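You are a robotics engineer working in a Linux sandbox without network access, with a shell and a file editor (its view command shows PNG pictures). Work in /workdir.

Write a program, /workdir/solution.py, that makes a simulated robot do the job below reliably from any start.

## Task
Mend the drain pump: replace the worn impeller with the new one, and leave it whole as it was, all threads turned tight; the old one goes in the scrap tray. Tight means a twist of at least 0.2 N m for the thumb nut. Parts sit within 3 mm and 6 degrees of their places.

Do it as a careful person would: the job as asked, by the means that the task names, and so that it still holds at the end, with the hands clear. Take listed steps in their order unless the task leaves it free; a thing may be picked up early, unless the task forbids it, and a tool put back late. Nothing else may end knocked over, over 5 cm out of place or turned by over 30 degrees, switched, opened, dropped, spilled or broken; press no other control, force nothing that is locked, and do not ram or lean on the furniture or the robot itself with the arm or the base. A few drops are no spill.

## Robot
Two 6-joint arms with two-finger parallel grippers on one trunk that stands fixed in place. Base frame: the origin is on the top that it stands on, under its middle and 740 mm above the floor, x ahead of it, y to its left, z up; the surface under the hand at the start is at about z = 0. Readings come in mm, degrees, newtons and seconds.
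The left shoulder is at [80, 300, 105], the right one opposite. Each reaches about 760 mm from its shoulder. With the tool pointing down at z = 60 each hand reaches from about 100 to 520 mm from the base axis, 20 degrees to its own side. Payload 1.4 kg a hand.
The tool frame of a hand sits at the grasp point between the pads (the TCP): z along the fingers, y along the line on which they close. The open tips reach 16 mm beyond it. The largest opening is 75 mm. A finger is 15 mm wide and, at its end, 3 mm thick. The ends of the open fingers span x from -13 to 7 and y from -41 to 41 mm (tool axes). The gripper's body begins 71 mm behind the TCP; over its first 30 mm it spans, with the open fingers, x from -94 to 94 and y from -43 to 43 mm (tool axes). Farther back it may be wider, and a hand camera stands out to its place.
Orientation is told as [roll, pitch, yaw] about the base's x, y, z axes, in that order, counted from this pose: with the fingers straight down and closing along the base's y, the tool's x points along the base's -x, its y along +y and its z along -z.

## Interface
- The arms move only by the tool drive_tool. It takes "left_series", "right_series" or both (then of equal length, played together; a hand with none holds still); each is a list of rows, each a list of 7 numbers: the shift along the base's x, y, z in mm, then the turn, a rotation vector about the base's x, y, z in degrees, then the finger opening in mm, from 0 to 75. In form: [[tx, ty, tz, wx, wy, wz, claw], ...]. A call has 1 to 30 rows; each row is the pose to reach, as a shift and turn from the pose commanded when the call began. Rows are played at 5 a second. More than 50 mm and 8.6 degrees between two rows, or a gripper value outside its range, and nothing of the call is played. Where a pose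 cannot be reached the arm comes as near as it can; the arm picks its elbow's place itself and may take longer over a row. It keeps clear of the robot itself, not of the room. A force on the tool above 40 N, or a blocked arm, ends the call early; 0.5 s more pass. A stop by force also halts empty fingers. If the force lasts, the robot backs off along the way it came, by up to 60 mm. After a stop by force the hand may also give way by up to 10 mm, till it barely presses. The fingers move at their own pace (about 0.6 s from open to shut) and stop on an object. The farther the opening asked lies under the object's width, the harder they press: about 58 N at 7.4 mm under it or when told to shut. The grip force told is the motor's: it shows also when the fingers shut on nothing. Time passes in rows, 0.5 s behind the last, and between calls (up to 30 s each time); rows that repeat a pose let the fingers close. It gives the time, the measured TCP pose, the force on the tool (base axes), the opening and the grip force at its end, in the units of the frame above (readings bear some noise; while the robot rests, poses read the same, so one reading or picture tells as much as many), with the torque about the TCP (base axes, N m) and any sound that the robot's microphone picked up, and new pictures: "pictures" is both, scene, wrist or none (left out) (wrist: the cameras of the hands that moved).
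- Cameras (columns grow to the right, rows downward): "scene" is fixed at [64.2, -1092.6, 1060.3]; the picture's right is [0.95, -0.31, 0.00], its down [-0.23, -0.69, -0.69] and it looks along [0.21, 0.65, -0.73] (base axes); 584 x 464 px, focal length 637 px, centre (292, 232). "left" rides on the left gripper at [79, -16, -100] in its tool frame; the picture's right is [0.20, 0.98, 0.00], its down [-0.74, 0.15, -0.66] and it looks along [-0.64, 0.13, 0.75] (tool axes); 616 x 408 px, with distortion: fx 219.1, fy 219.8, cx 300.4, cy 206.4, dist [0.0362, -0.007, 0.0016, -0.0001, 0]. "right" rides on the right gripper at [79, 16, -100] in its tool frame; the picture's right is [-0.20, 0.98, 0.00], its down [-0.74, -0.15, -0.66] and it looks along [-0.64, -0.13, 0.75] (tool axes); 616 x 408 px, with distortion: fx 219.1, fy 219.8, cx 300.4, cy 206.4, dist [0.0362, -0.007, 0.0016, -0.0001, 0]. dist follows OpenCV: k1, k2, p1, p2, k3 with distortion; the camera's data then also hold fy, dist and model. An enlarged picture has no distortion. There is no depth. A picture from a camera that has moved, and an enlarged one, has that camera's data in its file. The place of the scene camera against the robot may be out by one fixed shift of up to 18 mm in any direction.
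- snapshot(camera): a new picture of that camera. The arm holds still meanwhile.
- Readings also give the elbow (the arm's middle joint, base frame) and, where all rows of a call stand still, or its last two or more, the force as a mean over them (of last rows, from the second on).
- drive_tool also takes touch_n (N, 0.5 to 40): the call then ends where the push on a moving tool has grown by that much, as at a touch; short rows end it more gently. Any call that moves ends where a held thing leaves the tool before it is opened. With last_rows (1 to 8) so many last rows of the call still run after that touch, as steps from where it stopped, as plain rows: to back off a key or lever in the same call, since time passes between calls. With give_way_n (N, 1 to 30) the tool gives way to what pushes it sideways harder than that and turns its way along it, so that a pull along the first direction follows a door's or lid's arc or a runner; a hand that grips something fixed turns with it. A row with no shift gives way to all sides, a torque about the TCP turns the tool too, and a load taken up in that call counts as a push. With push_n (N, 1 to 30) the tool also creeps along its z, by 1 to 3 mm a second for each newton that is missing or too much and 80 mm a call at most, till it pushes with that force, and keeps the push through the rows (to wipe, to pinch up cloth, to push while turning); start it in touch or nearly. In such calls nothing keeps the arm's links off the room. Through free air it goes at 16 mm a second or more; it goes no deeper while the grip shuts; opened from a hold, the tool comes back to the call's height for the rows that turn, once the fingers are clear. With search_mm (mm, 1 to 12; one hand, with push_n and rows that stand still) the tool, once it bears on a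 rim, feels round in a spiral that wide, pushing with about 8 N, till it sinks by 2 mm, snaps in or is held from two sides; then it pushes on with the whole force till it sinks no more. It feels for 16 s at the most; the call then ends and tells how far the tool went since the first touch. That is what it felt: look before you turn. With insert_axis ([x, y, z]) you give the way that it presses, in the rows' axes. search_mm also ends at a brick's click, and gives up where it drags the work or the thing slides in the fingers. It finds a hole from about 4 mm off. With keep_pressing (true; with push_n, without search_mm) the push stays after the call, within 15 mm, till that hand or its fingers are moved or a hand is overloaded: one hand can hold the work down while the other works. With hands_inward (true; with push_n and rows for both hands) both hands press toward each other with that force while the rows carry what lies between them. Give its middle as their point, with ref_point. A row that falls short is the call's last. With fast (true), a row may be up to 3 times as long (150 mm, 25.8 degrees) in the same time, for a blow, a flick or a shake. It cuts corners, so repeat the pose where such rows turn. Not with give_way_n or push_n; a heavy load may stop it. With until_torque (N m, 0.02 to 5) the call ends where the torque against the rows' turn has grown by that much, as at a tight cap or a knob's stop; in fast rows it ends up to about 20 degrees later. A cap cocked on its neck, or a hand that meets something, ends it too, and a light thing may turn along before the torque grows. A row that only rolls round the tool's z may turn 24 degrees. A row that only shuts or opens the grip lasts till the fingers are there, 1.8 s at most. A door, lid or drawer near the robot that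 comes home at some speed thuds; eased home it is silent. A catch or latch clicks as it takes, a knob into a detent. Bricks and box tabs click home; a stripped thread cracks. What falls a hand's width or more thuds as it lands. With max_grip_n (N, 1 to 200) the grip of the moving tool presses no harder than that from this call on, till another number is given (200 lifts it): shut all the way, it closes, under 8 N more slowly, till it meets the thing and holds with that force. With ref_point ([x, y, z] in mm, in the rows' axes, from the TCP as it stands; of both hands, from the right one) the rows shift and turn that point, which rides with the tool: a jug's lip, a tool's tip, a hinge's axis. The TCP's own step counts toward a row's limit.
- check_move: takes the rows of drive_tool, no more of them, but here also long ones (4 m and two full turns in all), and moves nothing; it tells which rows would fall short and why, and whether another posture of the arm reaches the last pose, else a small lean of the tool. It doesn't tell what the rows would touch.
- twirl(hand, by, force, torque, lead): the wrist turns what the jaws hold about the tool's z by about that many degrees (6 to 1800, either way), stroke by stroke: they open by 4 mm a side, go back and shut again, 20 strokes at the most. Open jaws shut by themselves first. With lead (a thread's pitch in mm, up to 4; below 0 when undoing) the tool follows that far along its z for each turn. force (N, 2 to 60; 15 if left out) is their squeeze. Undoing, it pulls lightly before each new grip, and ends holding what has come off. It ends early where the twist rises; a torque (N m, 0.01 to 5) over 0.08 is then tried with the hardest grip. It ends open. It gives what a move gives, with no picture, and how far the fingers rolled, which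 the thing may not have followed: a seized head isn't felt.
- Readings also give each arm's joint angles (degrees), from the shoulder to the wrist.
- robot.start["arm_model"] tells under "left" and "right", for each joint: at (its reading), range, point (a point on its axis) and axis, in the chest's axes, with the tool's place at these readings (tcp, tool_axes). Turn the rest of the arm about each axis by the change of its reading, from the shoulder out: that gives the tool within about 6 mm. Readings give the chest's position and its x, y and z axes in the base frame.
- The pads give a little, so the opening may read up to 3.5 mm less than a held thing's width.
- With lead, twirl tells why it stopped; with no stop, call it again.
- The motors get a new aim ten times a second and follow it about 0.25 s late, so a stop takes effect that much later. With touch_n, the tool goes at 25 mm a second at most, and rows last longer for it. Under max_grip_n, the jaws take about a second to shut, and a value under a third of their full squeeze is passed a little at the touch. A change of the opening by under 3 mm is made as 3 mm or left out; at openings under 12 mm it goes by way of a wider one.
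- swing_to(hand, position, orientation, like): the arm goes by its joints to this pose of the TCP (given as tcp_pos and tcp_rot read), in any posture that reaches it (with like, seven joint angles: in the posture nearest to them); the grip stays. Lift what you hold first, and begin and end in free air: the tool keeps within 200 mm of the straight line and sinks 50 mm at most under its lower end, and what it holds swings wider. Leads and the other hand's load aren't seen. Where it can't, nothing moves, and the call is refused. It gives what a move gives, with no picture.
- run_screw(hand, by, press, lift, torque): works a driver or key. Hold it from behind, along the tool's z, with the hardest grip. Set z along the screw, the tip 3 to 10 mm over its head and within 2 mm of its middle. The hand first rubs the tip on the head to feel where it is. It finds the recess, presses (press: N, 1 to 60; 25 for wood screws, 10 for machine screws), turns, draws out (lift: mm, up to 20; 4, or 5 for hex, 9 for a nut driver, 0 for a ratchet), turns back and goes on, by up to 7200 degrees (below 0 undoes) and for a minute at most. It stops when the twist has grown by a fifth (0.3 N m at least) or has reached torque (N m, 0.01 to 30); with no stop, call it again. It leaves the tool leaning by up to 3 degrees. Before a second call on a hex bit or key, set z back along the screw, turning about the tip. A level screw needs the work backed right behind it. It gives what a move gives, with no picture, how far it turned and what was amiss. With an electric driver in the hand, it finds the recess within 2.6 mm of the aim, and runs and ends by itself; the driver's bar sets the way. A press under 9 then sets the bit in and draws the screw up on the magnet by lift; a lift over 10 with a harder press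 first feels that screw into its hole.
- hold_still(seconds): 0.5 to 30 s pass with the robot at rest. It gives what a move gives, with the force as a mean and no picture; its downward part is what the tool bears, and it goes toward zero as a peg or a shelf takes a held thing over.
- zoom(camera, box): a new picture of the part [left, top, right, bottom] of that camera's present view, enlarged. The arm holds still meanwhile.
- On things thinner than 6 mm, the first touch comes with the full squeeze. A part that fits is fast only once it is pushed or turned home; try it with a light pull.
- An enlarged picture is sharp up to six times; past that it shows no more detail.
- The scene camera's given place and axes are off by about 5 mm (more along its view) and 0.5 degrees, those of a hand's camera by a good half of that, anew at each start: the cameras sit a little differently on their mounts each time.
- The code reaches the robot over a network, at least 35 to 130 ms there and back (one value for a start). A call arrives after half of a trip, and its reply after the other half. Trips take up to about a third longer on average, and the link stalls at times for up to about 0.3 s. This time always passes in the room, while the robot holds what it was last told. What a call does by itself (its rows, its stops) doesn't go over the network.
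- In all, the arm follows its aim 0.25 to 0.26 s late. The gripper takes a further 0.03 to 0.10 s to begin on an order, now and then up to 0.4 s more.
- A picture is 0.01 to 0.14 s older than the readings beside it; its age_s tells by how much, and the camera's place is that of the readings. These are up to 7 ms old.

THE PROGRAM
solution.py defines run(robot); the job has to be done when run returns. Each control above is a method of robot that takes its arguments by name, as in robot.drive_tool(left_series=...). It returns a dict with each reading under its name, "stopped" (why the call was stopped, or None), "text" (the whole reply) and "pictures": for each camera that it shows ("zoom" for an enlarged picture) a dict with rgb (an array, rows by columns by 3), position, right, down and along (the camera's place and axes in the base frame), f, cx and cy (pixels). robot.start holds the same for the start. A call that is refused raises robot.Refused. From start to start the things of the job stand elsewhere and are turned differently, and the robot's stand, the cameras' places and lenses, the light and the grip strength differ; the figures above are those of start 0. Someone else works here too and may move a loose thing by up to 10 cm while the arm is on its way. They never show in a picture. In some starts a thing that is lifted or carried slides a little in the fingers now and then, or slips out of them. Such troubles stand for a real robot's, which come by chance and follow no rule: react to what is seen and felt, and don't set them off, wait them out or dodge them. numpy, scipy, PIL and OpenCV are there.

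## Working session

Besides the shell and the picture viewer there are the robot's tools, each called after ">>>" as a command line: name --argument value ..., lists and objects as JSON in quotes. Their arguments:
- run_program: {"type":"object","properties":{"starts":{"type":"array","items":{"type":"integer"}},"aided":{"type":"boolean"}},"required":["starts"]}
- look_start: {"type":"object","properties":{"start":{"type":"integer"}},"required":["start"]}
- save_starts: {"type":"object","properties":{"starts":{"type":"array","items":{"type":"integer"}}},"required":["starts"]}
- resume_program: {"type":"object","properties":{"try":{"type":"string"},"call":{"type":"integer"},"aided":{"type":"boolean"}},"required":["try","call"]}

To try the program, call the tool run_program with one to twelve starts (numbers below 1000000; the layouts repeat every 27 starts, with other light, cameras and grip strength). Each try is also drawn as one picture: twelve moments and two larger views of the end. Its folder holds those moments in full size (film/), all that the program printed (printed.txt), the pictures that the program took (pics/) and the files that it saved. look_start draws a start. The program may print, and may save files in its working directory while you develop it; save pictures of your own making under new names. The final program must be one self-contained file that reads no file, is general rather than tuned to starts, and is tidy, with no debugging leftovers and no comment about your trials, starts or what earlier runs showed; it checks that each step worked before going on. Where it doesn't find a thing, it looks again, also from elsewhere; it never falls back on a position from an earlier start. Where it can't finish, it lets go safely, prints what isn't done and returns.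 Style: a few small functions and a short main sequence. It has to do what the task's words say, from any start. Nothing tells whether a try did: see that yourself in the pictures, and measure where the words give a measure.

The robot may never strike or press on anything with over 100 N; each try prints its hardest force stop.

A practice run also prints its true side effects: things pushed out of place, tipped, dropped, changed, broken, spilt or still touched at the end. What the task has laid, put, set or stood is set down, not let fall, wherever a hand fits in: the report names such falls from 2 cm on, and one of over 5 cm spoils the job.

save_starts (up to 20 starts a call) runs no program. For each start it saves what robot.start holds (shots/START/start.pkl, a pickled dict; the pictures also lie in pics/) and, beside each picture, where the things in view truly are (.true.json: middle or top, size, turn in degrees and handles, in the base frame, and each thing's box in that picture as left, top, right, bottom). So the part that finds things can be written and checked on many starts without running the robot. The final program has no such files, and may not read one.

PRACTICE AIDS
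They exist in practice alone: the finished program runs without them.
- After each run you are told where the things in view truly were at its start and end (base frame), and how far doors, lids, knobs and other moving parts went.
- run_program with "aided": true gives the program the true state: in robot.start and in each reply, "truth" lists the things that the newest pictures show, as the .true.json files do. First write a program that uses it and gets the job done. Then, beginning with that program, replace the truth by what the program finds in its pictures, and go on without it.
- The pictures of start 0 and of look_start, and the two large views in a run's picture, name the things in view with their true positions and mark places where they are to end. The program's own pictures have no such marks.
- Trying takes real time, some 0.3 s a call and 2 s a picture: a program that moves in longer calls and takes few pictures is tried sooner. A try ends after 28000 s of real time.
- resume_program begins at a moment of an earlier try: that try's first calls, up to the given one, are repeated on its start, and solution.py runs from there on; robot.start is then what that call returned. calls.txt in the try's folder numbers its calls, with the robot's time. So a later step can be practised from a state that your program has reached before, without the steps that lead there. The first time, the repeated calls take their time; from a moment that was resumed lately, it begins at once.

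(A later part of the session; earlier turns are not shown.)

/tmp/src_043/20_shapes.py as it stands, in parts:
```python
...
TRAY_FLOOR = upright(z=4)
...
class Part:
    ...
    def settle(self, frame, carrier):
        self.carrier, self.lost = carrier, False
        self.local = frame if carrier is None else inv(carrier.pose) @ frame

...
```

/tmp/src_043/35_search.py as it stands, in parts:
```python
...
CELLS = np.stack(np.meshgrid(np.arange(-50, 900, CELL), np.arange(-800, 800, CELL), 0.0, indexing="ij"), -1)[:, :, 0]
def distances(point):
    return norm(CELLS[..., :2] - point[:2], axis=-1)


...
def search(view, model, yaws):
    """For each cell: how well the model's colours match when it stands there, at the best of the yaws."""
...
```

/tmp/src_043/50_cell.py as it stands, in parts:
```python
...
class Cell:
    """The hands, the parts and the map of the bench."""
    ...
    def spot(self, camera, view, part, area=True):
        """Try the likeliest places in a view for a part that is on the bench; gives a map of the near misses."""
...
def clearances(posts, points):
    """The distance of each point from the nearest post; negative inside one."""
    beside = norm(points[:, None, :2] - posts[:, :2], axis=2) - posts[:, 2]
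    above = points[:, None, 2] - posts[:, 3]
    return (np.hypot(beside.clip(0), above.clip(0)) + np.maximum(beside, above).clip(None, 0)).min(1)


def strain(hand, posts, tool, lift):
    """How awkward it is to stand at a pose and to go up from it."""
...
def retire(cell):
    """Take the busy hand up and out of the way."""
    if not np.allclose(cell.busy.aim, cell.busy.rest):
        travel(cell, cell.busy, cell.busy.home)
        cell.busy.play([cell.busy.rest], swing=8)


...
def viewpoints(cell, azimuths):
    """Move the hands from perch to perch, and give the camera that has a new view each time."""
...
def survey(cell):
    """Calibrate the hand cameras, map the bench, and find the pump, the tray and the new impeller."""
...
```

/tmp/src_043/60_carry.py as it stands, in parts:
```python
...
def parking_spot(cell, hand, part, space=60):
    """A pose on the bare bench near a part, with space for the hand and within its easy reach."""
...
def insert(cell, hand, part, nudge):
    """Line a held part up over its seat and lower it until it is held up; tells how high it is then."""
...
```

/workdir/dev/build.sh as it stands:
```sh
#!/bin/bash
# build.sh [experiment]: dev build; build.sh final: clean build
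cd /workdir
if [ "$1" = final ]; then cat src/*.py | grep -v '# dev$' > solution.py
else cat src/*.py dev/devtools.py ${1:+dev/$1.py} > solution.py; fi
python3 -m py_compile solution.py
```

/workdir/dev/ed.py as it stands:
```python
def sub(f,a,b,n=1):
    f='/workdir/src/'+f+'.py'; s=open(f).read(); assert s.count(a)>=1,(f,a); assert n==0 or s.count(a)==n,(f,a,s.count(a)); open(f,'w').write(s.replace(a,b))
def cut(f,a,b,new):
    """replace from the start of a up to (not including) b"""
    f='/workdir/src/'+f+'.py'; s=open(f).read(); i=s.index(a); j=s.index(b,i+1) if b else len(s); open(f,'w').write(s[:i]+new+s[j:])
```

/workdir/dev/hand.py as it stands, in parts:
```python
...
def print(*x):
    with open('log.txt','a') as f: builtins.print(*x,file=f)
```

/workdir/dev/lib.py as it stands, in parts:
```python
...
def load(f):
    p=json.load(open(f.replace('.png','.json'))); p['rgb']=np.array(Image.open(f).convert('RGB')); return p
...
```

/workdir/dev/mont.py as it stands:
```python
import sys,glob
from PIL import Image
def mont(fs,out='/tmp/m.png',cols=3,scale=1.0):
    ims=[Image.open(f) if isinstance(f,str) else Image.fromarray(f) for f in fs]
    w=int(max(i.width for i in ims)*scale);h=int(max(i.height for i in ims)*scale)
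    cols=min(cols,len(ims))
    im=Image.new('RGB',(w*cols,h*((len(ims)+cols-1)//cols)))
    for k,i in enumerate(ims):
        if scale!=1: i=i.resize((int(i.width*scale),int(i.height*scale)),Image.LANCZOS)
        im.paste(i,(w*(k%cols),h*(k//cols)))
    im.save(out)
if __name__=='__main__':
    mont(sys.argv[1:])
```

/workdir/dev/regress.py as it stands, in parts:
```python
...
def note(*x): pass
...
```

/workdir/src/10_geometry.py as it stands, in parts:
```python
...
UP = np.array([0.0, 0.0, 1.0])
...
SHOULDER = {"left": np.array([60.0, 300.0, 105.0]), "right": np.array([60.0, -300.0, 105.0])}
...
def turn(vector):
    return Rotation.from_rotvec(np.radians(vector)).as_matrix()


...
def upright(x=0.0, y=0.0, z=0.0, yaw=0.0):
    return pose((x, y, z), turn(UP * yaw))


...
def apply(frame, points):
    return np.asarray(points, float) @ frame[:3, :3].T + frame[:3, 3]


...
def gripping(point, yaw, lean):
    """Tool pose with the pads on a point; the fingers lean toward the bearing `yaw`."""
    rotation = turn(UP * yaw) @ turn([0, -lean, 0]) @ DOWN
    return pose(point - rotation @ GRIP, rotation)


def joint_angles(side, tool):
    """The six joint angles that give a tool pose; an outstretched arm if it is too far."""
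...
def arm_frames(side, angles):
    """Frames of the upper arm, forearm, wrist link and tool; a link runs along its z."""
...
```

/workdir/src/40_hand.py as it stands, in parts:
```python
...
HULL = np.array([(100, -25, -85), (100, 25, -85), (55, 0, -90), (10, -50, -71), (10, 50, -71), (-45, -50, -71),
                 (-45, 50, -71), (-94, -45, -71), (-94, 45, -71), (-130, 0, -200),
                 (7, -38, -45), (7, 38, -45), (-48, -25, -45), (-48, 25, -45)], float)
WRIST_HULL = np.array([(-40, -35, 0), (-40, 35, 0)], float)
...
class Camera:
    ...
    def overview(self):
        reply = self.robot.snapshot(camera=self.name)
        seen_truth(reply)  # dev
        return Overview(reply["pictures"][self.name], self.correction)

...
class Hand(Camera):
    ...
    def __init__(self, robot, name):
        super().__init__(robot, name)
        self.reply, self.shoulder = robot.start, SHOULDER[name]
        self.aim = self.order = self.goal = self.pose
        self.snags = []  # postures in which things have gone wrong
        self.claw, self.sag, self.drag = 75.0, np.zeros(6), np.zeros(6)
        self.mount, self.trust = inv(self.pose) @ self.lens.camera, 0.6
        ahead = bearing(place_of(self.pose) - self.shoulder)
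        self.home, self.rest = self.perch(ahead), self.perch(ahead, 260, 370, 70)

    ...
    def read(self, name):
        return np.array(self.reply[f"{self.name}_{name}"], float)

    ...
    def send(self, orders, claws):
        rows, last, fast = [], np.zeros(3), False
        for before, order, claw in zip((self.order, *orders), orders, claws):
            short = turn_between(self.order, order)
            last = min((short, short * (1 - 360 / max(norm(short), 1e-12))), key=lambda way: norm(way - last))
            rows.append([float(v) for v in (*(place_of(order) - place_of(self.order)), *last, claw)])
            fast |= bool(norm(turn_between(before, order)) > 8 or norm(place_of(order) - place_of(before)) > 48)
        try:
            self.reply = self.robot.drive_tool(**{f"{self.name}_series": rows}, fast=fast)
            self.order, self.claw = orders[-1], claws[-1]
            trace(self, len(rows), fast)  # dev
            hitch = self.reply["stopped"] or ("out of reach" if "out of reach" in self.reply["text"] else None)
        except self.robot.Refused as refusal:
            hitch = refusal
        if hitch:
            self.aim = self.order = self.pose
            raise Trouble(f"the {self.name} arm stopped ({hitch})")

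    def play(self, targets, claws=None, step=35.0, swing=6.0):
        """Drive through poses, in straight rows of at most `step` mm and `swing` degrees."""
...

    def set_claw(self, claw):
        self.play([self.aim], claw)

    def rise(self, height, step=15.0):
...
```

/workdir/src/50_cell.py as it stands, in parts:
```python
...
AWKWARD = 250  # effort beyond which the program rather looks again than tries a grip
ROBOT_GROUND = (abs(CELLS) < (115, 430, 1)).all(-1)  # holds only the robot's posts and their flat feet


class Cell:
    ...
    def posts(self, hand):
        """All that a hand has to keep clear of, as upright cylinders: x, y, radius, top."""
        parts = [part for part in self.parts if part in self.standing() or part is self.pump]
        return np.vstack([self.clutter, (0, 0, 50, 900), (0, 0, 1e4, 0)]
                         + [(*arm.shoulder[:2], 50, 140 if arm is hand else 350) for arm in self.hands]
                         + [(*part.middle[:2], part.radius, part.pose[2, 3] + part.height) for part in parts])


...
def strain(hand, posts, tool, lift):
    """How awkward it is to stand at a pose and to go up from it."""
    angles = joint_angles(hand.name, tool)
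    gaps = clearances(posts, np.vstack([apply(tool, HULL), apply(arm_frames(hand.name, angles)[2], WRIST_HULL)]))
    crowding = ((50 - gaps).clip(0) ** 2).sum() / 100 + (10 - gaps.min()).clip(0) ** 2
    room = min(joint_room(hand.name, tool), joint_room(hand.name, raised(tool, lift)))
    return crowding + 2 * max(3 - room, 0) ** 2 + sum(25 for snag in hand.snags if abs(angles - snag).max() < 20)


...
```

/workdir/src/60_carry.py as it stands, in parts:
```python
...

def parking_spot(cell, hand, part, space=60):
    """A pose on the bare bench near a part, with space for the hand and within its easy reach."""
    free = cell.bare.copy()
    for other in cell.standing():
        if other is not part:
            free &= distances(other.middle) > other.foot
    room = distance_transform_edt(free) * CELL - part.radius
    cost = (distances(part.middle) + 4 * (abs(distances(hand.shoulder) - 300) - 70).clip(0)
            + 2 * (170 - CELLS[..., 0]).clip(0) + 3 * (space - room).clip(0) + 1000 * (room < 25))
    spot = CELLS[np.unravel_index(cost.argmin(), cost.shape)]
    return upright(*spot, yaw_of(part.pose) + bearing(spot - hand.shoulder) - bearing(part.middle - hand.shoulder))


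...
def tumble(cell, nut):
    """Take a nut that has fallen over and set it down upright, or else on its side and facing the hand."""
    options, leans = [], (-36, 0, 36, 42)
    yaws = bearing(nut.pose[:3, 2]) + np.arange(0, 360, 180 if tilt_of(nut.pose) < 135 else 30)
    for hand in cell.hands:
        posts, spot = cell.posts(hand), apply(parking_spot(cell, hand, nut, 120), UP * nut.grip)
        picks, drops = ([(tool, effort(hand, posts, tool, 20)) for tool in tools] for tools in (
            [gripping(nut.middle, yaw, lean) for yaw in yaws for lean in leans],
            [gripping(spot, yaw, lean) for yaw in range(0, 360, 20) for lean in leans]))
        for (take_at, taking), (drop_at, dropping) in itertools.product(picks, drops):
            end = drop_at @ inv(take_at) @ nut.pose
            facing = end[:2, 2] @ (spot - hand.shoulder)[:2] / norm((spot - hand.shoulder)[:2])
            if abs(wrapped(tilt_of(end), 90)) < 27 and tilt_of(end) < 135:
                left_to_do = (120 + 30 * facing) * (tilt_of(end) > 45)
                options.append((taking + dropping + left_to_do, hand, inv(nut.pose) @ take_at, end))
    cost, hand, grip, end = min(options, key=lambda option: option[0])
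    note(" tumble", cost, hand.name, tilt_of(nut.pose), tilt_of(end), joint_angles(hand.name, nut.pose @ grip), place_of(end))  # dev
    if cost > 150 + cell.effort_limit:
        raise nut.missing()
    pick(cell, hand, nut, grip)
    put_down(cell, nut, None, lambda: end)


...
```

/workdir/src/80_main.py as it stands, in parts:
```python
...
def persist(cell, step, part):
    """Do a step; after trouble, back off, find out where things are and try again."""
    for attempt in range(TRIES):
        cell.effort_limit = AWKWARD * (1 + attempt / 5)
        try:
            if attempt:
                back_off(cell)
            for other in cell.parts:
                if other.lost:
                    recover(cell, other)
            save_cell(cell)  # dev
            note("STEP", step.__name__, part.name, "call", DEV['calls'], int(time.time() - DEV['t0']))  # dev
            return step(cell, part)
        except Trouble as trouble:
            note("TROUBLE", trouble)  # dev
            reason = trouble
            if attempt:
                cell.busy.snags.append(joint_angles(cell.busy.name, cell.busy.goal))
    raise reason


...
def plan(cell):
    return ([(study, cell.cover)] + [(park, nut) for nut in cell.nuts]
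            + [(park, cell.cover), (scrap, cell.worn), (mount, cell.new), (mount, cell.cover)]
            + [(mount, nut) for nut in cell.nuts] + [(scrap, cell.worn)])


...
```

```bash
cd /workdir && cat > /tmp/t11.py <<'EOF'
exec(open('/workdir/dev/lib.py').read())
o=pickle.load(open('runs/046_start0/probe.pkl','rb')); D=[]
for az,z,lean,dy,radii,text in o:
    m=re.search(r'fall short: row ([\d, ]+) \(row \d+: (.*?);',text)
    bad=[int(v)-1 for v in m[1].split(',')] if m else []
    if not m: continue
    k=bad[0]; t=gripping(SHOULDER['left']*(1,1,0)+turn(UP*az)@(radii[k],0,z),az+dy,lean)
    a=joint_angles('left',t); fr=arm_frames('left',a)
    H=apply(t,HULL); r=norm(H[:,:2]-SHOULDER['left'][:2],axis=1); j=r.argmin()
    W=apply(fr[2],WRIST_HULL); rw=norm(W[:,:2]-SHOULDER['left'][:2],axis=1).min()
    cell_posts=np.array([(0,0,50,900),(60,300,50,140)])
    print(az,z,lean,dy,'r',radii[k],radii[bad[-1]],a.round(),'hull',j,round(r[j]),round(H[j,2]),'wrist',round(rw),round(W[0,2]),'gap',round(clearances(cell_posts,np.vstack([H,W])).min()),m[2][:30])
EOF
python3 /tmp/t11.py
```

```text
0 13 0 -90 r 120 110 [-19. -31. 151.  60.  90.  71.] hull 3 71 93 wrist 171 262 gap 21 the arm would meet the robot's
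0 13 0 -60 r 110 110 [-16. -28. 149.  59.  90.  44.] hull 3 62 93 wrist 179 262 gap 12 the arm would meet the robot's
0 13 0 -30 r 150 110 [ -6. -14. 141.  53.  90.  24.] hull 0 57 107 wrist 230 262 gap 7 the arm would meet the robot's
0 13 0 0 r 160 110 [  0. -11. 138.  52.  90.   0.] hull 0 63 107 wrist 245 262 gap 13 the arm would meet the robot's
0 13 0 60 r 110 110 [ 16. -28. 149.  59.  90. -44.] hull 4 62 93 wrist 179 262 gap 12 the arm would meet the robot's
0 13 0 90 r 120 110 [ 19. -31. 151.  60.  90. -71.] hull 4 71 93 wrist 171 262 gap 21 the arm would meet the robot's
0 13 10 -90 r 120 110 [ -5. -34. 151.  62.  80.  85.] hull 3 75 90 wrist 163 268 gap 25 the arm would meet the robot's
0 13 10 -60 r 120 110 [ -4. -34. 151.  57.  82.  55.] hull 3 64 90 wrist 162 271 gap 14 the arm would meet the robot's
0 13 10 -30 r 160 110 [ -2. -22. 145.  48.  85.  28.] hull 0 59 88 wrist 201 272 gap 9 the arm would meet the robot's
0 13 10 0 r 180 110 [  0. -17. 142.  45.  90.   0.] hull 0 68 88 wrist 220 273 gap 18 the arm would meet the robot's
0 13 10 30 r 110 110 [  3. -37. 152.  56.  95. -27.] hull 1 37 88 wrist 152 272 gap -13 the arm would meet the robot's
0 13 10 60 r 120 110 [  4. -34. 151.  57.  98. -55.] hull 4 64 90 wrist 162 271 gap 14 the arm would meet the robot's
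0 13 10 90 r 130 110 [  5. -31. 149.  60. 100. -85.] hull 4 84 90 wrist 173 268 gap 34 the arm would meet the robot's
0 13 26 -90 r 120 110 [ 18. -28. 149.  67.  65. 110.] hull 5 70 104 wrist 180 256 gap 20 the arm would meet the robot's
0 13 26 -60 r 130 110 [ 17. -37. 153.  58.  65.  76.] hull 3 65 80 wrist 151 267 gap 15 the arm would meet the robot's
0 13 26 -30 r 170 110 [  8. -36. 153.  41.  74.  35.] hull 0 62 53 wrist 152 272 gap 12 the arm would meet the robot's
0 13 26 0 r 200 110 [  0. -30. 152.  32.  90.   0.] hull 0 72 53 wrist 168 273 gap 22 the arm would meet the robot's
0 13 26 30 r 110 110 [-14. -56. 158.  58. 108. -41.] hull 1 48 53 wrist 98 272 gap -2 the arm would meet the robot's
0 13 26 60 r 130 110 [-17. -37. 153.  58. 115. -76.] hull 4 65 80 wrist 151 267 gap 15 the arm would meet the robot's
0 13 26 90 r 120 110 [ -18.  -28.  149.   67.  115. -110.] hull 6 70 104 wrist 180 256 gap 20 the arm would meet the robot's
0 13 36 -60 r 130 110 [ 32. -34. 154.  61.  54.  93.] hull 3 63 71 wrist 158 252 gap 13 the arm would meet the robot's
0 13 36 -30 r 180 110 [ 16. -41. 158.  36.  65.  40.] hull 0 67 29 wrist 132 264 gap 17 the arm would meet the robot's
0 13 36 0 r 200 110 [  0. -42. 160.  26.  90.   0.] hull 0 67 29 wrist 125 263 gap 17 the arm would meet the robot's
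0 13 36 30 r 160 110 [-19. -48. 160.  42. 116. -43.] hull 1 55 29 wrist 116 264 gap 5 the arm would meet the robot's
0 13 36 60 r 130 110 [-32. -34. 154.  61. 126. -93.] hull 4 63 71 wrist 158 252 gap 13 the arm would meet the robot's
0 13 42 -60 r 130 110 [ 41. -29. 154.  64.  49. 104.] hull 3 63 64 wrist 170 238 gap 13 the arm would meet the robot's
0 13 42 -30 r 180 110 [ 22. -45. 162.  35.  58.  44.] hull 0 67 15 wrist 118 255 gap 17 the arm would meet the robot's
0 13 42 0 r 190 140 [  0. -55. 166.  27.  90.   0.] hull 0 57 15 wrist 91 253 gap 7 the arm would meet the robot's
0 13 42 30 r 170 110 [-24. -49. 162.  39. 123. -46.] hull 1 61 15 wrist 111 255 gap 11 the arm would meet the robot's
0 13 42 60 r 130 110 [ -41.  -29.  154.   64.  131. -104.] hull 4 63 64 wrist 170 238 gap 13 the arm would meet the robot's
0 100 0 90 r 110 110 [ 21. -35. 133.  83.  90. -69.] hull 4 61 180 wrist 162 349 gap 27 the arm would meet the robot's
0 100 10 -90 r 110 110 [ -6. -37. 132.  84.  80.  84.] hull 3 65 177 wrist 153 355 gap 27 the arm would meet the robot's
0 100 10 0 r 110 110 [  0. -38. 133.  75.  90.   0.] hull 0 26 175 wrist 152 360 gap 35 the arm would meet the robot's
0 100 10 90 r 110 110 [  6. -37. 132.  84. 100. -84.] hull 4 65 177 wrist 153 355 gap 27 the arm would meet the robot's
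0 100 26 -60 r 110 110 [ 21. -42. 135.  83.  64.  79.] hull 3 46 167 wrist 135 353 gap 13 the arm would meet the robot's
0 100 26 -30 r 120 110 [ 13. -49. 137.  72.  73.  40.] hull 0 45 140 wrist 107 359 gap 0 the arm would meet the robot's
0 100 26 0 r 170 110 [  0. -40. 136.  59.  90.   0.] hull 0 45 140 wrist 139 360 gap 0 the arm would meet the robot's
0 100 26 60 r 110 110 [-21. -42. 135.  83. 116. -79.] hull 4 46 167 wrist 135 353 gap 13 the arm would meet the robot's
0 100 36 -30 r 150 110 [ 21. -49. 140.  65.  63.  45.] hull 0 51 116 wrist 108 350 gap 1 the arm would meet the robot's
0 100 36 0 r 200 110 [  0. -44. 141.  47.  90.   0.] hull 0 67 116 wrist 125 350 gap 17 the arm would meet the robot's
0 100 42 -30 r 170 120 [ 24. -49. 142.  59.  57.  46.] hull 0 61 102 wrist 111 342 gap 11 the arm would meet the robot's
0 100 42 0 r 220 110 [  0. -45. 144.  39.  90.   0.] hull 0 85 102 wrist 119 340 gap 35 the arm would meet the robot's
-65 13 -36 -90 r 280 110 [-91.  24. 115.  59. 122.  59.] hull 3 233 85 wrist 374 188 gap 6 the arm would meet the robot's
-65 13 -36 -60 r 250 110 [-85.  32. 103.  74. 112.  34.] hull 0 215 149 wrist 412 175 gap 9 the arm would meet the robot's
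-65 13 -36 -30 r 120 110 [-81.  18. 127.  70.  98.  11.] hull 0 84 149 wrist 326 168 gap 30 the arm would meet the robot's
-65 13 -36 90 r 130 110 [-18.   4. 143.  61.  66. -38.] hull 4 88 85 wrist 261 177 gap 38 the arm would meet the robot's
-65 13 0 -90 r 150 110 [-81. -22. 146.  56.  90.  74.] hull 3 101 93 wrist 199 262 gap 51 the arm would meet the robot's
-65 13 0 -60 r 150 110 [-77. -17. 143.  54.  90.  48.] hull 3 102 93 wrist 218 262 gap 27 the arm would meet the robot's
-65 13 0 -30 r 150 110 [-71. -14. 141.  53.  90.  24.] hull 0 57 107 wrist 230 262 gap 7 the arm would meet the robot's
-65 13 0 0 r 160 110 [-65. -11. 138.  52.  90.   0.] hull 1 63 107 wrist 245 262 gap 13 the arm would meet the robot's
-65 13 0 60 r 110 110 [-49. -28. 149.  59.  90. -44.] hull 4 62 93 wrist 179 262 gap 12 the arm would meet the robot's
-65 13 0 90 r 150 110 [-49. -22. 146.  56.  90. -74.] hull 4 101 93 wrist 199 262 gap 51 the arm would meet the robot's
-65 13 10 -90 r 150 110 [-69. -25. 146.  57.  80.  86.] hull 3 103 90 wrist 193 267 gap 53 the arm would meet the robot's
-65 13 10 -60 r 150 110 [-68. -25. 147.  53.  82.  56.] hull 3 94 90 wrist 192 270 gap 44 the arm would meet the robot's
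-65 13 10 -30 r 160 110 [-67. -22. 145.  48.  85.  28.] hull 0 59 88 wrist 201 272 gap 9 the arm would meet the robot's
-65 13 10 0 r 180 110 [-65. -17. 142.  45.  90.  -0.] hull 1 68 88 wrist 220 273 gap 18 the arm would meet the robot's
-65 13 10 30 r 110 110 [-62. -37. 152.  56.  95. -27.] hull 1 37 88 wrist 152 272 gap -13 the arm would meet the robot's
-65 13 10 60 r 130 110 [-61. -31. 150.  56.  98. -56.] hull 4 74 90 wrist 172 270 gap 24 the arm would meet the robot's
-65 13 10 90 r 160 110 [-61. -22. 145.  56. 100. -86.] hull 4 113 90 wrist 203 267 gap 39 the arm would meet the robot's
-65 13 26 -90 r 150 110 [-50. -20. 145.  62.  65. 106.] hull 5 100 104 wrist 207 258 gap 50 the arm would meet the robot's
-65 13 26 -60 r 160 110 [-51. -29. 150.  51.  65.  72.] hull 3 95 80 wrist 177 268 gap 45 the arm would meet the robot's
-65 13 26 -30 r 170 110 [-57. -36. 153.  41.  74.  35.] hull 0 62 53 wrist 152 272 gap 12 the arm would meet the robot's
-65 13 26 0 r 200 110 [-65. -30. 152.  32.  90.   0.] hull 0 72 53 wrist 168 273 gap 22 the arm would meet the robot's
-65 13 26 30 r 110 110 [-79. -56. 158.  58. 108. -41.] hull 1 48 53 wrist 98 272 gap -2 the arm would meet the robot's
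-65 13 26 60 r 150 110 [-80. -31. 151.  53. 115. -73.] hull 4 85 80 wrist 169 268 gap 35 the arm would meet the robot's
-65 13 26 90 r 160 110 [ -79.  -18.  143.   61.  115. -105.] hull 6 110 104 wrist 216 258 gap 28 the arm would meet the robot's
-65 13 36 -60 r 160 110 [-40. -28. 151.  53.  54.  84.] hull 3 92 71 wrist 178 256 gap 42 the arm would meet the robot's
-65 13 36 -30 r 170 110 [-48. -44. 159.  39.  64.  41.] hull 0 61 29 wrist 124 264 gap 11 the arm would meet the robot's
-65 13 36 0 r 250 110 [-65. -25. 153.  16.  90.   0.] hull 0 115 29 wrist 173 263 gap 65 the arm would meet the robot's
-65 13 36 30 r 180 110 [-81. -41. 158.  36. 115. -40.] hull 1 67 29 wrist 132 264 gap 17 the arm would meet the robot's
-65 13 36 60 r 340 110 [-76.  11. 120.  36. 124. -67.] hull 4 269 71 wrist 335 261 gap 18 the arm would meet the robot's
-65 13 36 90 r 270 200 [ -79.   10.  120.   60.  125. -108.] hull 6 220 103 wrist 333 245 gap -7 the arm would meet the robot's
-65 13 42 -60 r 160 110 [-32. -25. 152.  55.  48.  93.] hull 3 90 64 wrist 185 244 gap 40 the arm would meet the robot's
-65 13 42 -30 r 180 110 [-43. -45. 162.  35.  58.  44.] hull 0 67 15 wrist 118 255 gap 17 the arm would meet the robot's
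-65 13 42 0 r 260 140 [-65. -27. 158.   8.  90.   0.] hull 0 124 15 wrist 158 253 gap 74 the arm would meet the robot's
-65 13 42 30 r 190 110 [-85. -42. 161.  31. 121. -42.] hull 1 75 15 wrist 126 255 gap 25 the arm would meet the robot's
-65 13 42 60 r 340 110 [-79.  10. 122.  34. 130. -69.] hull 4 267 64 wrist 329 253 gap 17 the arm would meet the robot's
-65 13 42 90 r 280 270 [ -82.   15.  116.   63.  130. -112.] hull 6 231 101 wrist 352 233 gap -7 the arm would meet the robot's
-65 100 -36 -90 r 200 130 [-99.   3. 120.  79. 119.  50.] hull 3 155 172 wrist 310 270 gap -25 the arm would meet the robot's
-65 100 10 -90 r 110 110 [-71. -37. 132.  84.  80.  84.] hull 3 65 177 wrist 153 355 gap 27 the arm would meet the robot's
-65 100 10 0 r 110 110 [-65. -38. 133.  75.  90.  -0.] hull 0 26 175 wrist 152 360 gap 35 the arm would meet the robot's
-65 100 10 90 r 110 110 [-59. -37. 132.  84. 100. -84.] hull 4 65 177 wrist 153 355 gap 27 the arm would meet the robot's
-65 100 26 -60 r 110 110 [-44. -42. 135.  83.  64.  79.] hull 3 46 167 wrist 135 353 gap 13 the arm would meet the robot's
-65 100 26 -30 r 120 110 [-52. -49. 137.  72.  73.  40.] hull 0 45 140 wrist 107 359 gap 0 the arm would meet the robot's
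-65 100 26 0 r 170 110 [-65. -40. 136.  59.  90.  -0.] hull 0 45 140 wrist 139 360 gap 0 the arm would meet the robot's
-65 100 26 60 r 110 110 [-86. -42. 135.  83. 116. -79.] hull 4 46 167 wrist 135 353 gap 13 the arm would meet the robot's
-65 100 36 -30 r 150 110 [-44. -49. 140.  65.  63.  45.] hull 0 51 116 wrist 108 350 gap 1 the arm would meet the robot's
-65 100 36 0 r 200 110 [-65. -44. 141.  47.  90.   0.] hull 0 67 116 wrist 125 350 gap 17 the arm would meet the robot's
-65 100 42 -30 r 170 120 [-41. -49. 142.  59.  57.  46.] hull 0 61 102 wrist 111 342 gap 11 the arm would meet the robot's
-65 100 42 0 r 220 110 [-65. -45. 144.  39.  90.   0.] hull 0 85 102 wrist 119 340 gap 35 the arm would meet the robot's
```

```bash
cd /workdir && python3 - <<'EOF'
import sys; sys.path.insert(0,'dev')
from ed import *
sub('40_hand','''        self.snags = []  # postures in which things have gone wrong''','''        self.snags = []  # postures in which things have gone wrong, and what it costs to try them again''')
sub('40_hand','''    def set_claw(self, claw):
        self.play([self.aim], claw)
''','''    def shun_goal(self, cost):
        self.snags.append((joint_angles(self.name, self.goal), cost))

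    def set_claw(self, claw):
        self.send([self.order], [claw])
''')
sub('40_hand','''        if hitch:
            self.aim = self.order = self.pose
''','''        if hitch == "out of reach":
            self.shun_goal(150)
        if hitch:
            self.aim = self.order = self.pose
''')
sub('50_cell','''    return crowding + 2 * max(3 - room, 0) ** 2 + sum(25 for snag in hand.snags if abs(angles - snag).max() < 20)''',
'''    snags = sum(cost for posture, cost in hand.snags if abs(angles - posture).max() < 20)
    return crowding + 2 * max(3 - room, 0) ** 2 + snags''')
sub('80_main','cell.busy.snags.append(joint_angles(cell.busy.name, cell.busy.goal))','cell.busy.shun_goal(25)')
sub('50_cell','''ROBOT_GROUND = (abs(CELLS) < (115, 430, 1)).all(-1)  # holds only the robot's posts and their flat feet
''','''ROBOT_GROUND = (abs(CELLS) < (115, 430, 1)).all(-1)  # holds only the robot's posts and their flat feet
FIXED_POSTS = [(0, 0, 1e4, 0), (0, 0, 50, 900)] + [(60, y, 60, 45) for y in (-365, -235, 235, 365)]  # bench, mast, feet
''')
sub('50_cell','np.vstack([self.clutter, (0, 0, 50, 900), (0, 0, 1e4, 0)]','np.vstack([self.clutter, *FIXED_POSTS]')
sub('60_carry','def parking_spot(cell, hand, part, space=60):','def parking_spot(cell, hand, part, space=60, leeway=70):')
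sub('60_carry','- 300) - 70).clip(0)','- 300) - leeway).clip(0)')
sub('60_carry','parking_spot(cell, hand, nut, 120)','parking_spot(cell, hand, nut, space=120, leeway=15)')
EOF
grep -n 'self.claw\b' src/40_hand.py
cat > /tmp/t12.py <<'EOF'
exec(open('/workdir/dev/lib.py').read())
o=pickle.load(open('runs/046_start0/probe.pkl','rb'))
class H: name='left'; snags=[]
old=np.array([(0,0,50,900),(0,0,1e4,0),(60,300,50,140),(60,-300,50,350)],float); new=np.vstack([old,*FIXED_POSTS[2:]])
R=[]
for az,z,lean,dy,radii,text in o:
    m=re.search(r'fall short: row ([\d, ]+) \(row \d+: (.*?);',text)
    bad=[int(v)-1 for v in m[1].split(',')] if m else []
    for k,r in enumerate(radii):
        t=gripping(SHOULDER['left']*(1,1,0)+turn(UP*az)@(r,0,z),az+dy,lean)
        R.append((k in bad,strain(H,old,t,20),strain(H,new,t,20),az,z,lean,dy,r))
R=np.array(R,float)
for b in (0,1):
    r=R[R[:,0]==b]; print('bad' if b else 'good',len(r),[[int((r[:,c]<lim).sum()) for lim in (30,60,120,250)] for c in (1,2)])
print(R[(R[:,0]==1)&(R[:,2]<60)][:,1:].round())
EOF
python3 /tmp/t12.py
```

```text
51:        self.claw, self.sag, self.drag = 75.0, np.zeros(6), np.zeros(6)
108:            self.order, self.claw = orders[-1], claws[-1]
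122:        for target, claw in zip(targets, np.broadcast_to(self.claw if claws is None else claws, len(targets))):
good 3414 [[3117, 3229, 3319, 3382], [3059, 3200, 3303, 3367]]
bad 498 [[147, 201, 243, 342], [86, 146, 191, 276]]
[[ 15.  15.   0. ...   0. -90. 120.]
 [ 30.  32.   0. ...   0. -90. 110.]
 [ 24.  24.   0. ...   0. -60. 110.]
 ...
 [ 12.  12. -65. ...  42.   0. 210.]
 [ 24.  24. -65. ...  42.   0. 200.]
 [ 49.  49. -65. ...  42.   0. 190.]]
```

```bash
cd /workdir && cat >> /tmp/t12.py <<'EOF'
import collections
g=collections.defaultdict(list)
for r in R[(R[:,0]==1)&(R[:,2]<60)]: g[tuple(r[3:7].astype(int).tolist())].append(int(r[7]))
for k,v in g.items():
    if max(v)>=160: print(k,v)
EOF
python3 /tmp/t12.py | tail -32
```

```text
bad 498 [[147, 201, 243, 342], [86, 146, 191, 276]]
[[ 15.  15.   0. ...   0. -90. 120.]
 [ 30.  32.   0. ...   0. -90. 110.]
 [ 24.  24.   0. ...   0. -60. 110.]
 ...
 [ 12.  12. -65. ...  42.   0. 210.]
 [ 24.  24. -65. ...  42.   0. 200.]
 [ 49.  49. -65. ...  42.   0. 190.]]
(0, 13, 0, 0) [160]
(0, 13, 10, -30) [160]
(0, 13, 10, 0) [180, 170]
(0, 13, 26, -30) [170]
(0, 13, 26, 0) [200, 190]
(0, 13, 36, 0) [200, 190]
(0, 100, 36, 0) [200, 190]
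(0, 100, 42, -30) [170, 160]
(0, 100, 42, 0) [220, 210, 200, 190]
(-65, 13, -36, -60) [250, 240, 200]
(-65, 13, 0, 0) [160]
(-65, 13, 10, -30) [160]
(-65, 13, 10, 0) [180, 170]
(-65, 13, 10, 90) [160, 150, 140, 130, 120, 110]
(-65, 13, 26, -60) [160, 150, 140, 130, 120]
(-65, 13, 26, -30) [170]
(-65, 13, 26, 0) [200, 190]
(-65, 13, 26, 90) [160, 150, 140, 130, 120, 110]
(-65, 13, 36, -60) [160, 150, 140, 130]
(-65, 13, 36, 60) [340, 330, 320, 270, 260, 250, 240, 230, 220, 210, 200, 190, 180, 170, 160]
(-65, 13, 42, 60) [340, 330, 260, 250, 240, 230, 220, 210, 200, 190, 180]
(-65, 100, 36, 0) [200, 190]
(-65, 100, 42, -30) [170, 160]
(-65, 100, 42, 0) [220, 210, 200, 190]
```

```bash
cd /workdir && python3 - <<'EOF'
import sys; sys.path.insert(0,'dev')
from ed import *
sub('50_cell','[(*arm.shoulder[:2], 50, 140 if arm is hand else 350) for arm','[(*arm.shoulder[:2], 65, 140 if arm is hand else 350) for arm')
EOF
sed -i 's/new=np.vstack(\[old,/new=np.vstack([old,(60,300,65,140),/' /tmp/t12.py; python3 /tmp/t12.py | grep -v '^ *\[\|\.\.\.'
cat > dev/e47.py <<'EOF'
class Proxy:
    def __init__(self, robot, start): self._r, self.start = robot, start
    def __getattr__(self, k): return getattr(self._r, k)
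def run(robot):
    pics = {c: robot.snapshot(camera=c)['pictures'][c] for c in ('left', 'right', 'scene')}
    cell = Cell(Proxy(robot, dict(robot.hold_still(seconds=0.5), pictures=pics)))
    cell.new.settle(cell.new.seat, cell.pump); cell.worn.settle(TRAY_FLOOR, cell.tray)
    for n in cell.nuts[1:]: n.carrier, n.lost, n.local = None, True, np.eye(4)
    cell.nuts[2].lost = False; cell.nuts[2].local = upright(267, -399)
    cell.nuts[1].lost = False; cell.nuts[1].local = upright(60, -100)
    survey(cell)
    cell.nuts[1].lost = True
    for cam in itertools.chain(viewpoints(cell, (50, 80))):
        cell.spot(cam, cam.overview(), cell.nuts[1], distances(np.array([60., -100])) < 130)
        if not cell.nuts[1].lost: break
    for step, part in plan(cell)[9:10]:
        persist(cell, step, part)
    retire(cell)
    note("DONE")
EOF
dev/build.sh e47
```

```text
good 3414 [[3117, 3229, 3319, 3382], [2980, 3147, 3266, 3330]]
bad 498 [[147, 201, 243, 342], [38, 83, 118, 186]]
(0, 13, 26, 0) [200]
(0, 100, 42, 0) [220, 210]
(-65, 13, -36, -60) [250, 240, 200]
(-65, 13, 10, 90) [160, 150, 140, 130, 120]
(-65, 13, 26, -60) [160, 150, 140]
(-65, 13, 26, 0) [200]
(-65, 13, 26, 90) [160, 150, 140, 130]
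(-65, 13, 36, -60) [160, 150]
(-65, 13, 36, 60) [340, 330, 320, 270, 260, 250, 240, 230, 220, 210, 200, 190, 180, 170, 160]
(-65, 13, 42, 60) [340, 330, 260, 250, 240, 230, 220, 210, 200, 190, 180]
(-65, 100, 42, 0) [220, 210]
```

>>> resume_program --try "044_start2009" --call 511 --aided true

```text
start 2009: the program ran to its end; ended at 1274 s after 310 calls; force stops 0; side effects: none; picture: runs/047_start2009/film.png
truly, at the start (base frame, mm): drain pump motor middle [389.0, -287.0, 51.0], turned -89.0 degrees; new impeller middle [415.0, -478.0, 12.0], turned -22.0 degrees; pump cover middle [385.0, -287.0, 96.0], turned -89.0 degrees; thumb nut middle [445.0, -286.0, 99.0], turned -89.0 degrees; thumb nut middle [360.0, -239.0, 99.0], turned -89.0 degrees; thumb nut middle [361.0, -336.0, 99.0], turned -89.0 degrees; worn impeller middle [389.0, -287.0, 82.0], turned -89.0 degrees; pump scrap top [365.0, -61.0, 4.0], turned -81.0 degrees; coiled drain hose middle [460.0, 210.0, 39.0], turned -90.0 degrees; scrap tray middle [365.0, -61.0, 14.0], turned -81.0 degrees; leaflet middle [708.0, -359.0, 133.0], turned -94.0 degrees
truly, at the end (base frame, mm): drain pump motor middle [389.0, -286.0, 51.0], turned -89.0 degrees; new impeller middle [389.0, -287.0, 82.0], turned 31.0 degrees; pump cover middle [385.0, -286.0, 96.0], turned -89.0 degrees; thumb nut middle [445.0, -285.0, 99.0], turned -20.0 degrees; thumb nut middle [360.0, -238.0, 99.0], turned 8.0 degrees; thumb nut middle [267.0, -399.0, 9.0], turned -36.0 degrees; worn impeller middle [369.0, -64.0, 16.0], turned -111.0 degrees; pump scrap top [365.0, -61.0, 4.0], turned -81.0 degrees; coiled drain hose middle [460.0, 210.0, 39.0], turned -90.0 degrees; scrap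 tray middle [365.0, -61.0, 14.0], turned -81.0 degrees
A thumb nut is tight, at 0.41 N m.
```

```bash
cd /workdir; grep -E '^(STEP|TROUBLE|  !!| tumble| close-up| plan|   spot.*nut)' runs/047_start2009/log.txt | cut -c1-220
```

```text
   spot 10 thumb nut 0.73 [  44.2 -103.2   19.8] [-2.2 85.8 78.1] (33, -104, 13, 168, 90)
STEP mount thumb nut call 41 1248
 tumble 541.36 left 89.0 89.0 [-92.4  42.4  69.5  68.1  90.    7.2] [181.3  -0.9  12.8]
TROUBLE the thumb nut is not where it should be
   spot 11 thumb nut 0.84 [  46.4 -102.8   21.1] [ 25.5  89.1 105.1] (33, -104, 13, 168, 90)
STEP mount thumb nut call 47 1253
 tumble 421.19 left 92.58 92.58 [-92.3  42.9  68.8  68.4  90.    8.1] [181.3  -0.9  13.6]
 tumble 33.9 left 85.85 13.85 [-69.6  -9.  142.1  11.3  95.7  -8. ] [272.7 113.1   0.7]
TROUBLE the thumb nut is the other way round
STEP mount thumb nut call 86 1295
 tumble 84.41 right 100.68 22.68 [ 44.7  11.5 134.8  24.1 124.8 106.6] [227.6 -69.2   1.4]
TROUBLE the thumb nut is the other way round
STEP mount thumb nut call 94 1304
 tumble 70.29 left 83.7 11.7 [-73.2  -5.8 142.5   8.2  98.7 -12.2] [273.  113.4   0.6]
TROUBLE the thumb nut is the other way round
STEP mount thumb nut call 108 1318
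 tumble 61.14 right 98.42 26.42 [ 57.2   8.8 124.7  31.1 122.9 -63.1] [227.2 -60.1   1.7]
TROUBLE the thumb nut is the other way round
STEP mount thumb nut call 136 1349
 tumble 149.39 left 177.25 105.61 [-64.6   9.8 123.9  10.3  88.5   2.1] [272.6 103.1  16.4]
 tumble 32.67 left 90.46 18.46 [-12.9   4.8 137.3  36.2  54.  -92.8] [311.9 172.6   1. ]
 plan thumb nut 19.89 right
```

```bash
cd /workdir && grep -E '^(STEP|TROUBLE| tumble|   see .*nut|  miss)' runs/047_start2009/log.txt | sed -n 1,62p | cut -c1-170; cat dev/show.py | head -20
```

```text
STEP mount thumb nut call 41 1248
 tumble 541.36 left 89.0 89.0 [-92.4  42.4  69.5  68.1  90.    7.2] [181.3  -0.9  12.8]
TROUBLE the thumb nut is not where it should be
STEP mount thumb nut call 47 1253
 tumble 421.19 left 92.58 92.58 [-92.3  42.9  68.8  68.4  90.    8.1] [181.3  -0.9  13.6]
   see 12 thumb nut 0.92 [ 49.2 -95.2  18.9] [-9.3 86.8 66.9] (33, -104, 13, 168, 90)
  miss [  3.1  24.1 -25.7] 6.65 [0. 0. 0. 0. 0. 0.]
   see 13 thumb nut 0.94 [ 48.6 -97.3  19. ] [-5.9 86.4 70. ] (33, -104, 13, 168, 90)
  miss [-0.6 -3.2  2.7] 0.57 [-0.3  0.9 -4.9  4.1  0.4  0.8]
   see 14 thumb nut 0.94 [ 48.8 -96.2  19.7] [-7.3 86.4 68. ] (33, -104, 13, 168, 90)
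  miss [-0.   1.6 -2. ] 0.6 [-0.8  1.5 -1.4  1.   0.7 -0. ]
   see 15 thumb nut 0.88 [ 48.1 -98.6  18.3] [ 25.8  85.5 101.4] (33, -104, 13, 168, 90)
   see 16 thumb nut 0.94 [183.4  -0.9  65. ] [-153.    87.2  -32.6] (167, -7, 63, -144, 97)
   see 17 thumb nut 0.87 [185.3   3.1  14.6] [-11.8  85.8 108.3] (170, -4, 13, -149, 90)
 tumble 33.9 left 85.85 13.85 [-69.6  -9.  142.1  11.3  95.7  -8. ] [272.7 113.1   0.7]
   see 18 thumb nut 0.81 [185.4   2.9   4.7] [-10.9  87.2 108.8] (170, -4, 13, -149, 90)
  miss [  0.3   0.8 -40.6] 1.26 [-0.8 -0.9 -0.2 -0.7  1.1 -0.1]
   see 19 thumb nut 0.81 [186.5   0.4   4.1] [-22.4  88.4  96.6] (170, -4, 13, -149, 90)
  miss [ 0.7 -2.9 -0.7] 1.65 [-2.3 -1.1  0.4 -2.1  2.4 -0.8]
   see 20 thumb nut 0.8 [186.4   0.1   4.2] [-36.7  88.7  82.7] (170, -4, 13, -149, 90)
  miss [-0.3  0.1 -0. ] 0.36 [-1.4 -0.5 -1.5  1.5  0.7 -0.3]
   see 21 thumb nut 0.79 [175.3  18.5   5.7] [174.1  79.3 115.1] (170, -4, 13, -149, 90)
TROUBLE the thumb nut is the other way round
STEP mount thumb nut call 86 1295
 tumble 84.41 right 100.68 22.68 [ 44.7  11.5 134.8  24.1 124.8 106.6] [227.6 -69.2   1.4]
   see 22 thumb nut 0.77 [174.4  -6.5   2.2] [-12.5  83.5 109.2] (170, -4, 13, -149, 90)
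TROUBLE the thumb nut is the other way round
STEP mount thumb nut call 94 1304
 tumble 70.29 left 83.7 11.7 [-73.2  -5.8 142.5   8.2  98.7 -12.2] [273.  113.4   0.6]
   see 23 thumb nut 0.82 [187.5   1.9   5.3] [-11.1  86.4 110. ] (170, -4, 13, -149, 90)
  miss [ 14.6   8.  -27.1] 3.02 [0. 0. 0. 0. 0. 0.]
   see 24 thumb nut 0.81 [186.8   0.7   3.8] [-23.   87.8  98.8] (170, -4, 13, -149, 90)
  miss [-0.9 -2.9 -0.5] 1.92 [-0.7 -0.4 -0.8 -1.1 -0.3  0.2]
   see 25 thumb nut 0.83 [187.4   1.    3.9] [-45.8  88.5  76.9] (170, -4, 13, -149, 90)
  miss [1.3 0.7 0.1] 1.59 [-0.4 -1.2  0.1 -1.9  1.4  0.3]
   see 26 thumb nut 0.77 [175.1  18.2   5. ] [176.3  81.6 121.1] (170, -4, 13, -149, 90)
TROUBLE the thumb nut is the other way round
STEP mount thumb nut call 108 1318
 tumble 61.14 right 98.42 26.42 [ 57.2   8.8 124.7  31.1 122.9 -63.1] [227.2 -60.1   1.7]
   see 27 thumb nut 0.79 [165.3  16.3  17.9] [174.6  83.4 119.3] (170, -4, 13, -149, 90)
  miss [ -9.1  -1.5 -16.6] 1.63 [0. 0. 0. 0. 0. 0.]
   see 28 thumb nut 0.85 [164.7  16.   18.8] [173.8  84.8 117.7] (170, -4, 13, -149, 90)
  miss [-1.   0.5  1.1] 1.35 [-0.1  2.1 -1.7  0.9  2.1 -1.3]
   see 29 thumb nut 0.8 [163.2  16.8  18.3] [164.3  85.9 108.2] (170, -4, 13, -149, 90)
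   see 30 thumb nut 0.73 [224.9 -60.1  47.4] [ -1.2  27.6 -59.5] (226, -75, 54, -139, 157)
   see 31 thumb nut 0.86 [227.2 -59.5  25.6] [-178.3    2.2  -59.4] (226, -70, 9, -139, 180)
TROUBLE the thumb nut is the other way round
STEP mount thumb nut call 136 1349
 tumble 149.39 left 177.25 105.61 [-64.6   9.8 123.9  10.3  88.5   2.1] [272.6 103.1  16.4]
   see 32 thumb nut 0.75 [235.7 -57.5  10.3] [-179.5    3.7  -59.2] (226, -70, 9, -139, 180)
  miss [ 12.5   3.2 -44.3] 1.45 [0. 0. 0. 0. 0. 0.]
   see 33 thumb nut 0.83 [236.7 -59.   10.4] [-179.3    4.   -58.2] (226, -70, 9, -139, 180)
  miss [ 0.6 -2.1 -0.7] 0.98 [-0.5  1.2 -0.  -1.2 -0.5 -0.1]
   see 34 thumb nut 0.81 [236.8 -59.2  10.6] [-179.2    3.8  -57.6] (226, -70, 9, -139, 180)
  miss [ 0.8 -1.   1.5] 0.77 [-0.7  0.3 -0.3 -2.   0.4  0.5]
   see 35 thumb nut 0.82 [236.4 -58.8  10.8] [-179.2    5.   -56.8] (226, -70, 9, -139, 180)
   see 36 thumb nut 0.67 [273.7 101.4  58.3] [-148.2   68.6  -68.4] (265, 98, 49, 177, 113)
   see 37 thumb nut 0.87 [268.3  98.9  20.6] [-93.2  81.6 -13.8] (262, 96, 13, 172, 90)
 tumble 32.67 left 90.46 18.46 [-12.9   4.8 137.3  36.2  54.  -92.8] [311.9 172.6   1. ]
   see 38 thumb nut 0.86 [261.6  88.5  11.7] [-100.3   81.4  -19.9] (262, 96, 13, 172, 90)
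  miss [ -6.6 -11.7 -37.9] 1.89 [-0.6  1.5 -1.9  2.8  3.3  1.4]
   see 39 thumb nut 0.95 [264.   88.7  10.6] [-89.7  81.3  -9.5] (262, 96, 13, 172, 90)
# show.py run name name ... : montage of pics / fits
import sys,glob; sys.path.insert(0,'/workdir/dev')
from mont import mont
from PIL import Image
import numpy as np
run=sys.argv[1]; ims=[]
for n in sys.argv[2:]:
    if n.startswith('@'): run=n[1:]; continue
    f=glob.glob('/workdir/runs/%s/%s*'%(run,n if n.startswith(('fit','film')) else 'pics/'+n)); f=[x for x in f if x.endswith(('png','jpg'))][0]
    im=Image.open(f).convert('RGB'); ims.append(np.array(im.resize((560,int(560*im.size[1]/im.size[0])))))
h=max(i.shape[0] for i in ims); ims=[np.pad(i,((0,h-i.shape[0]),(0,0),(0,0))) for i in ims]
mont(ims,cols=min(3,len(ims)))
```

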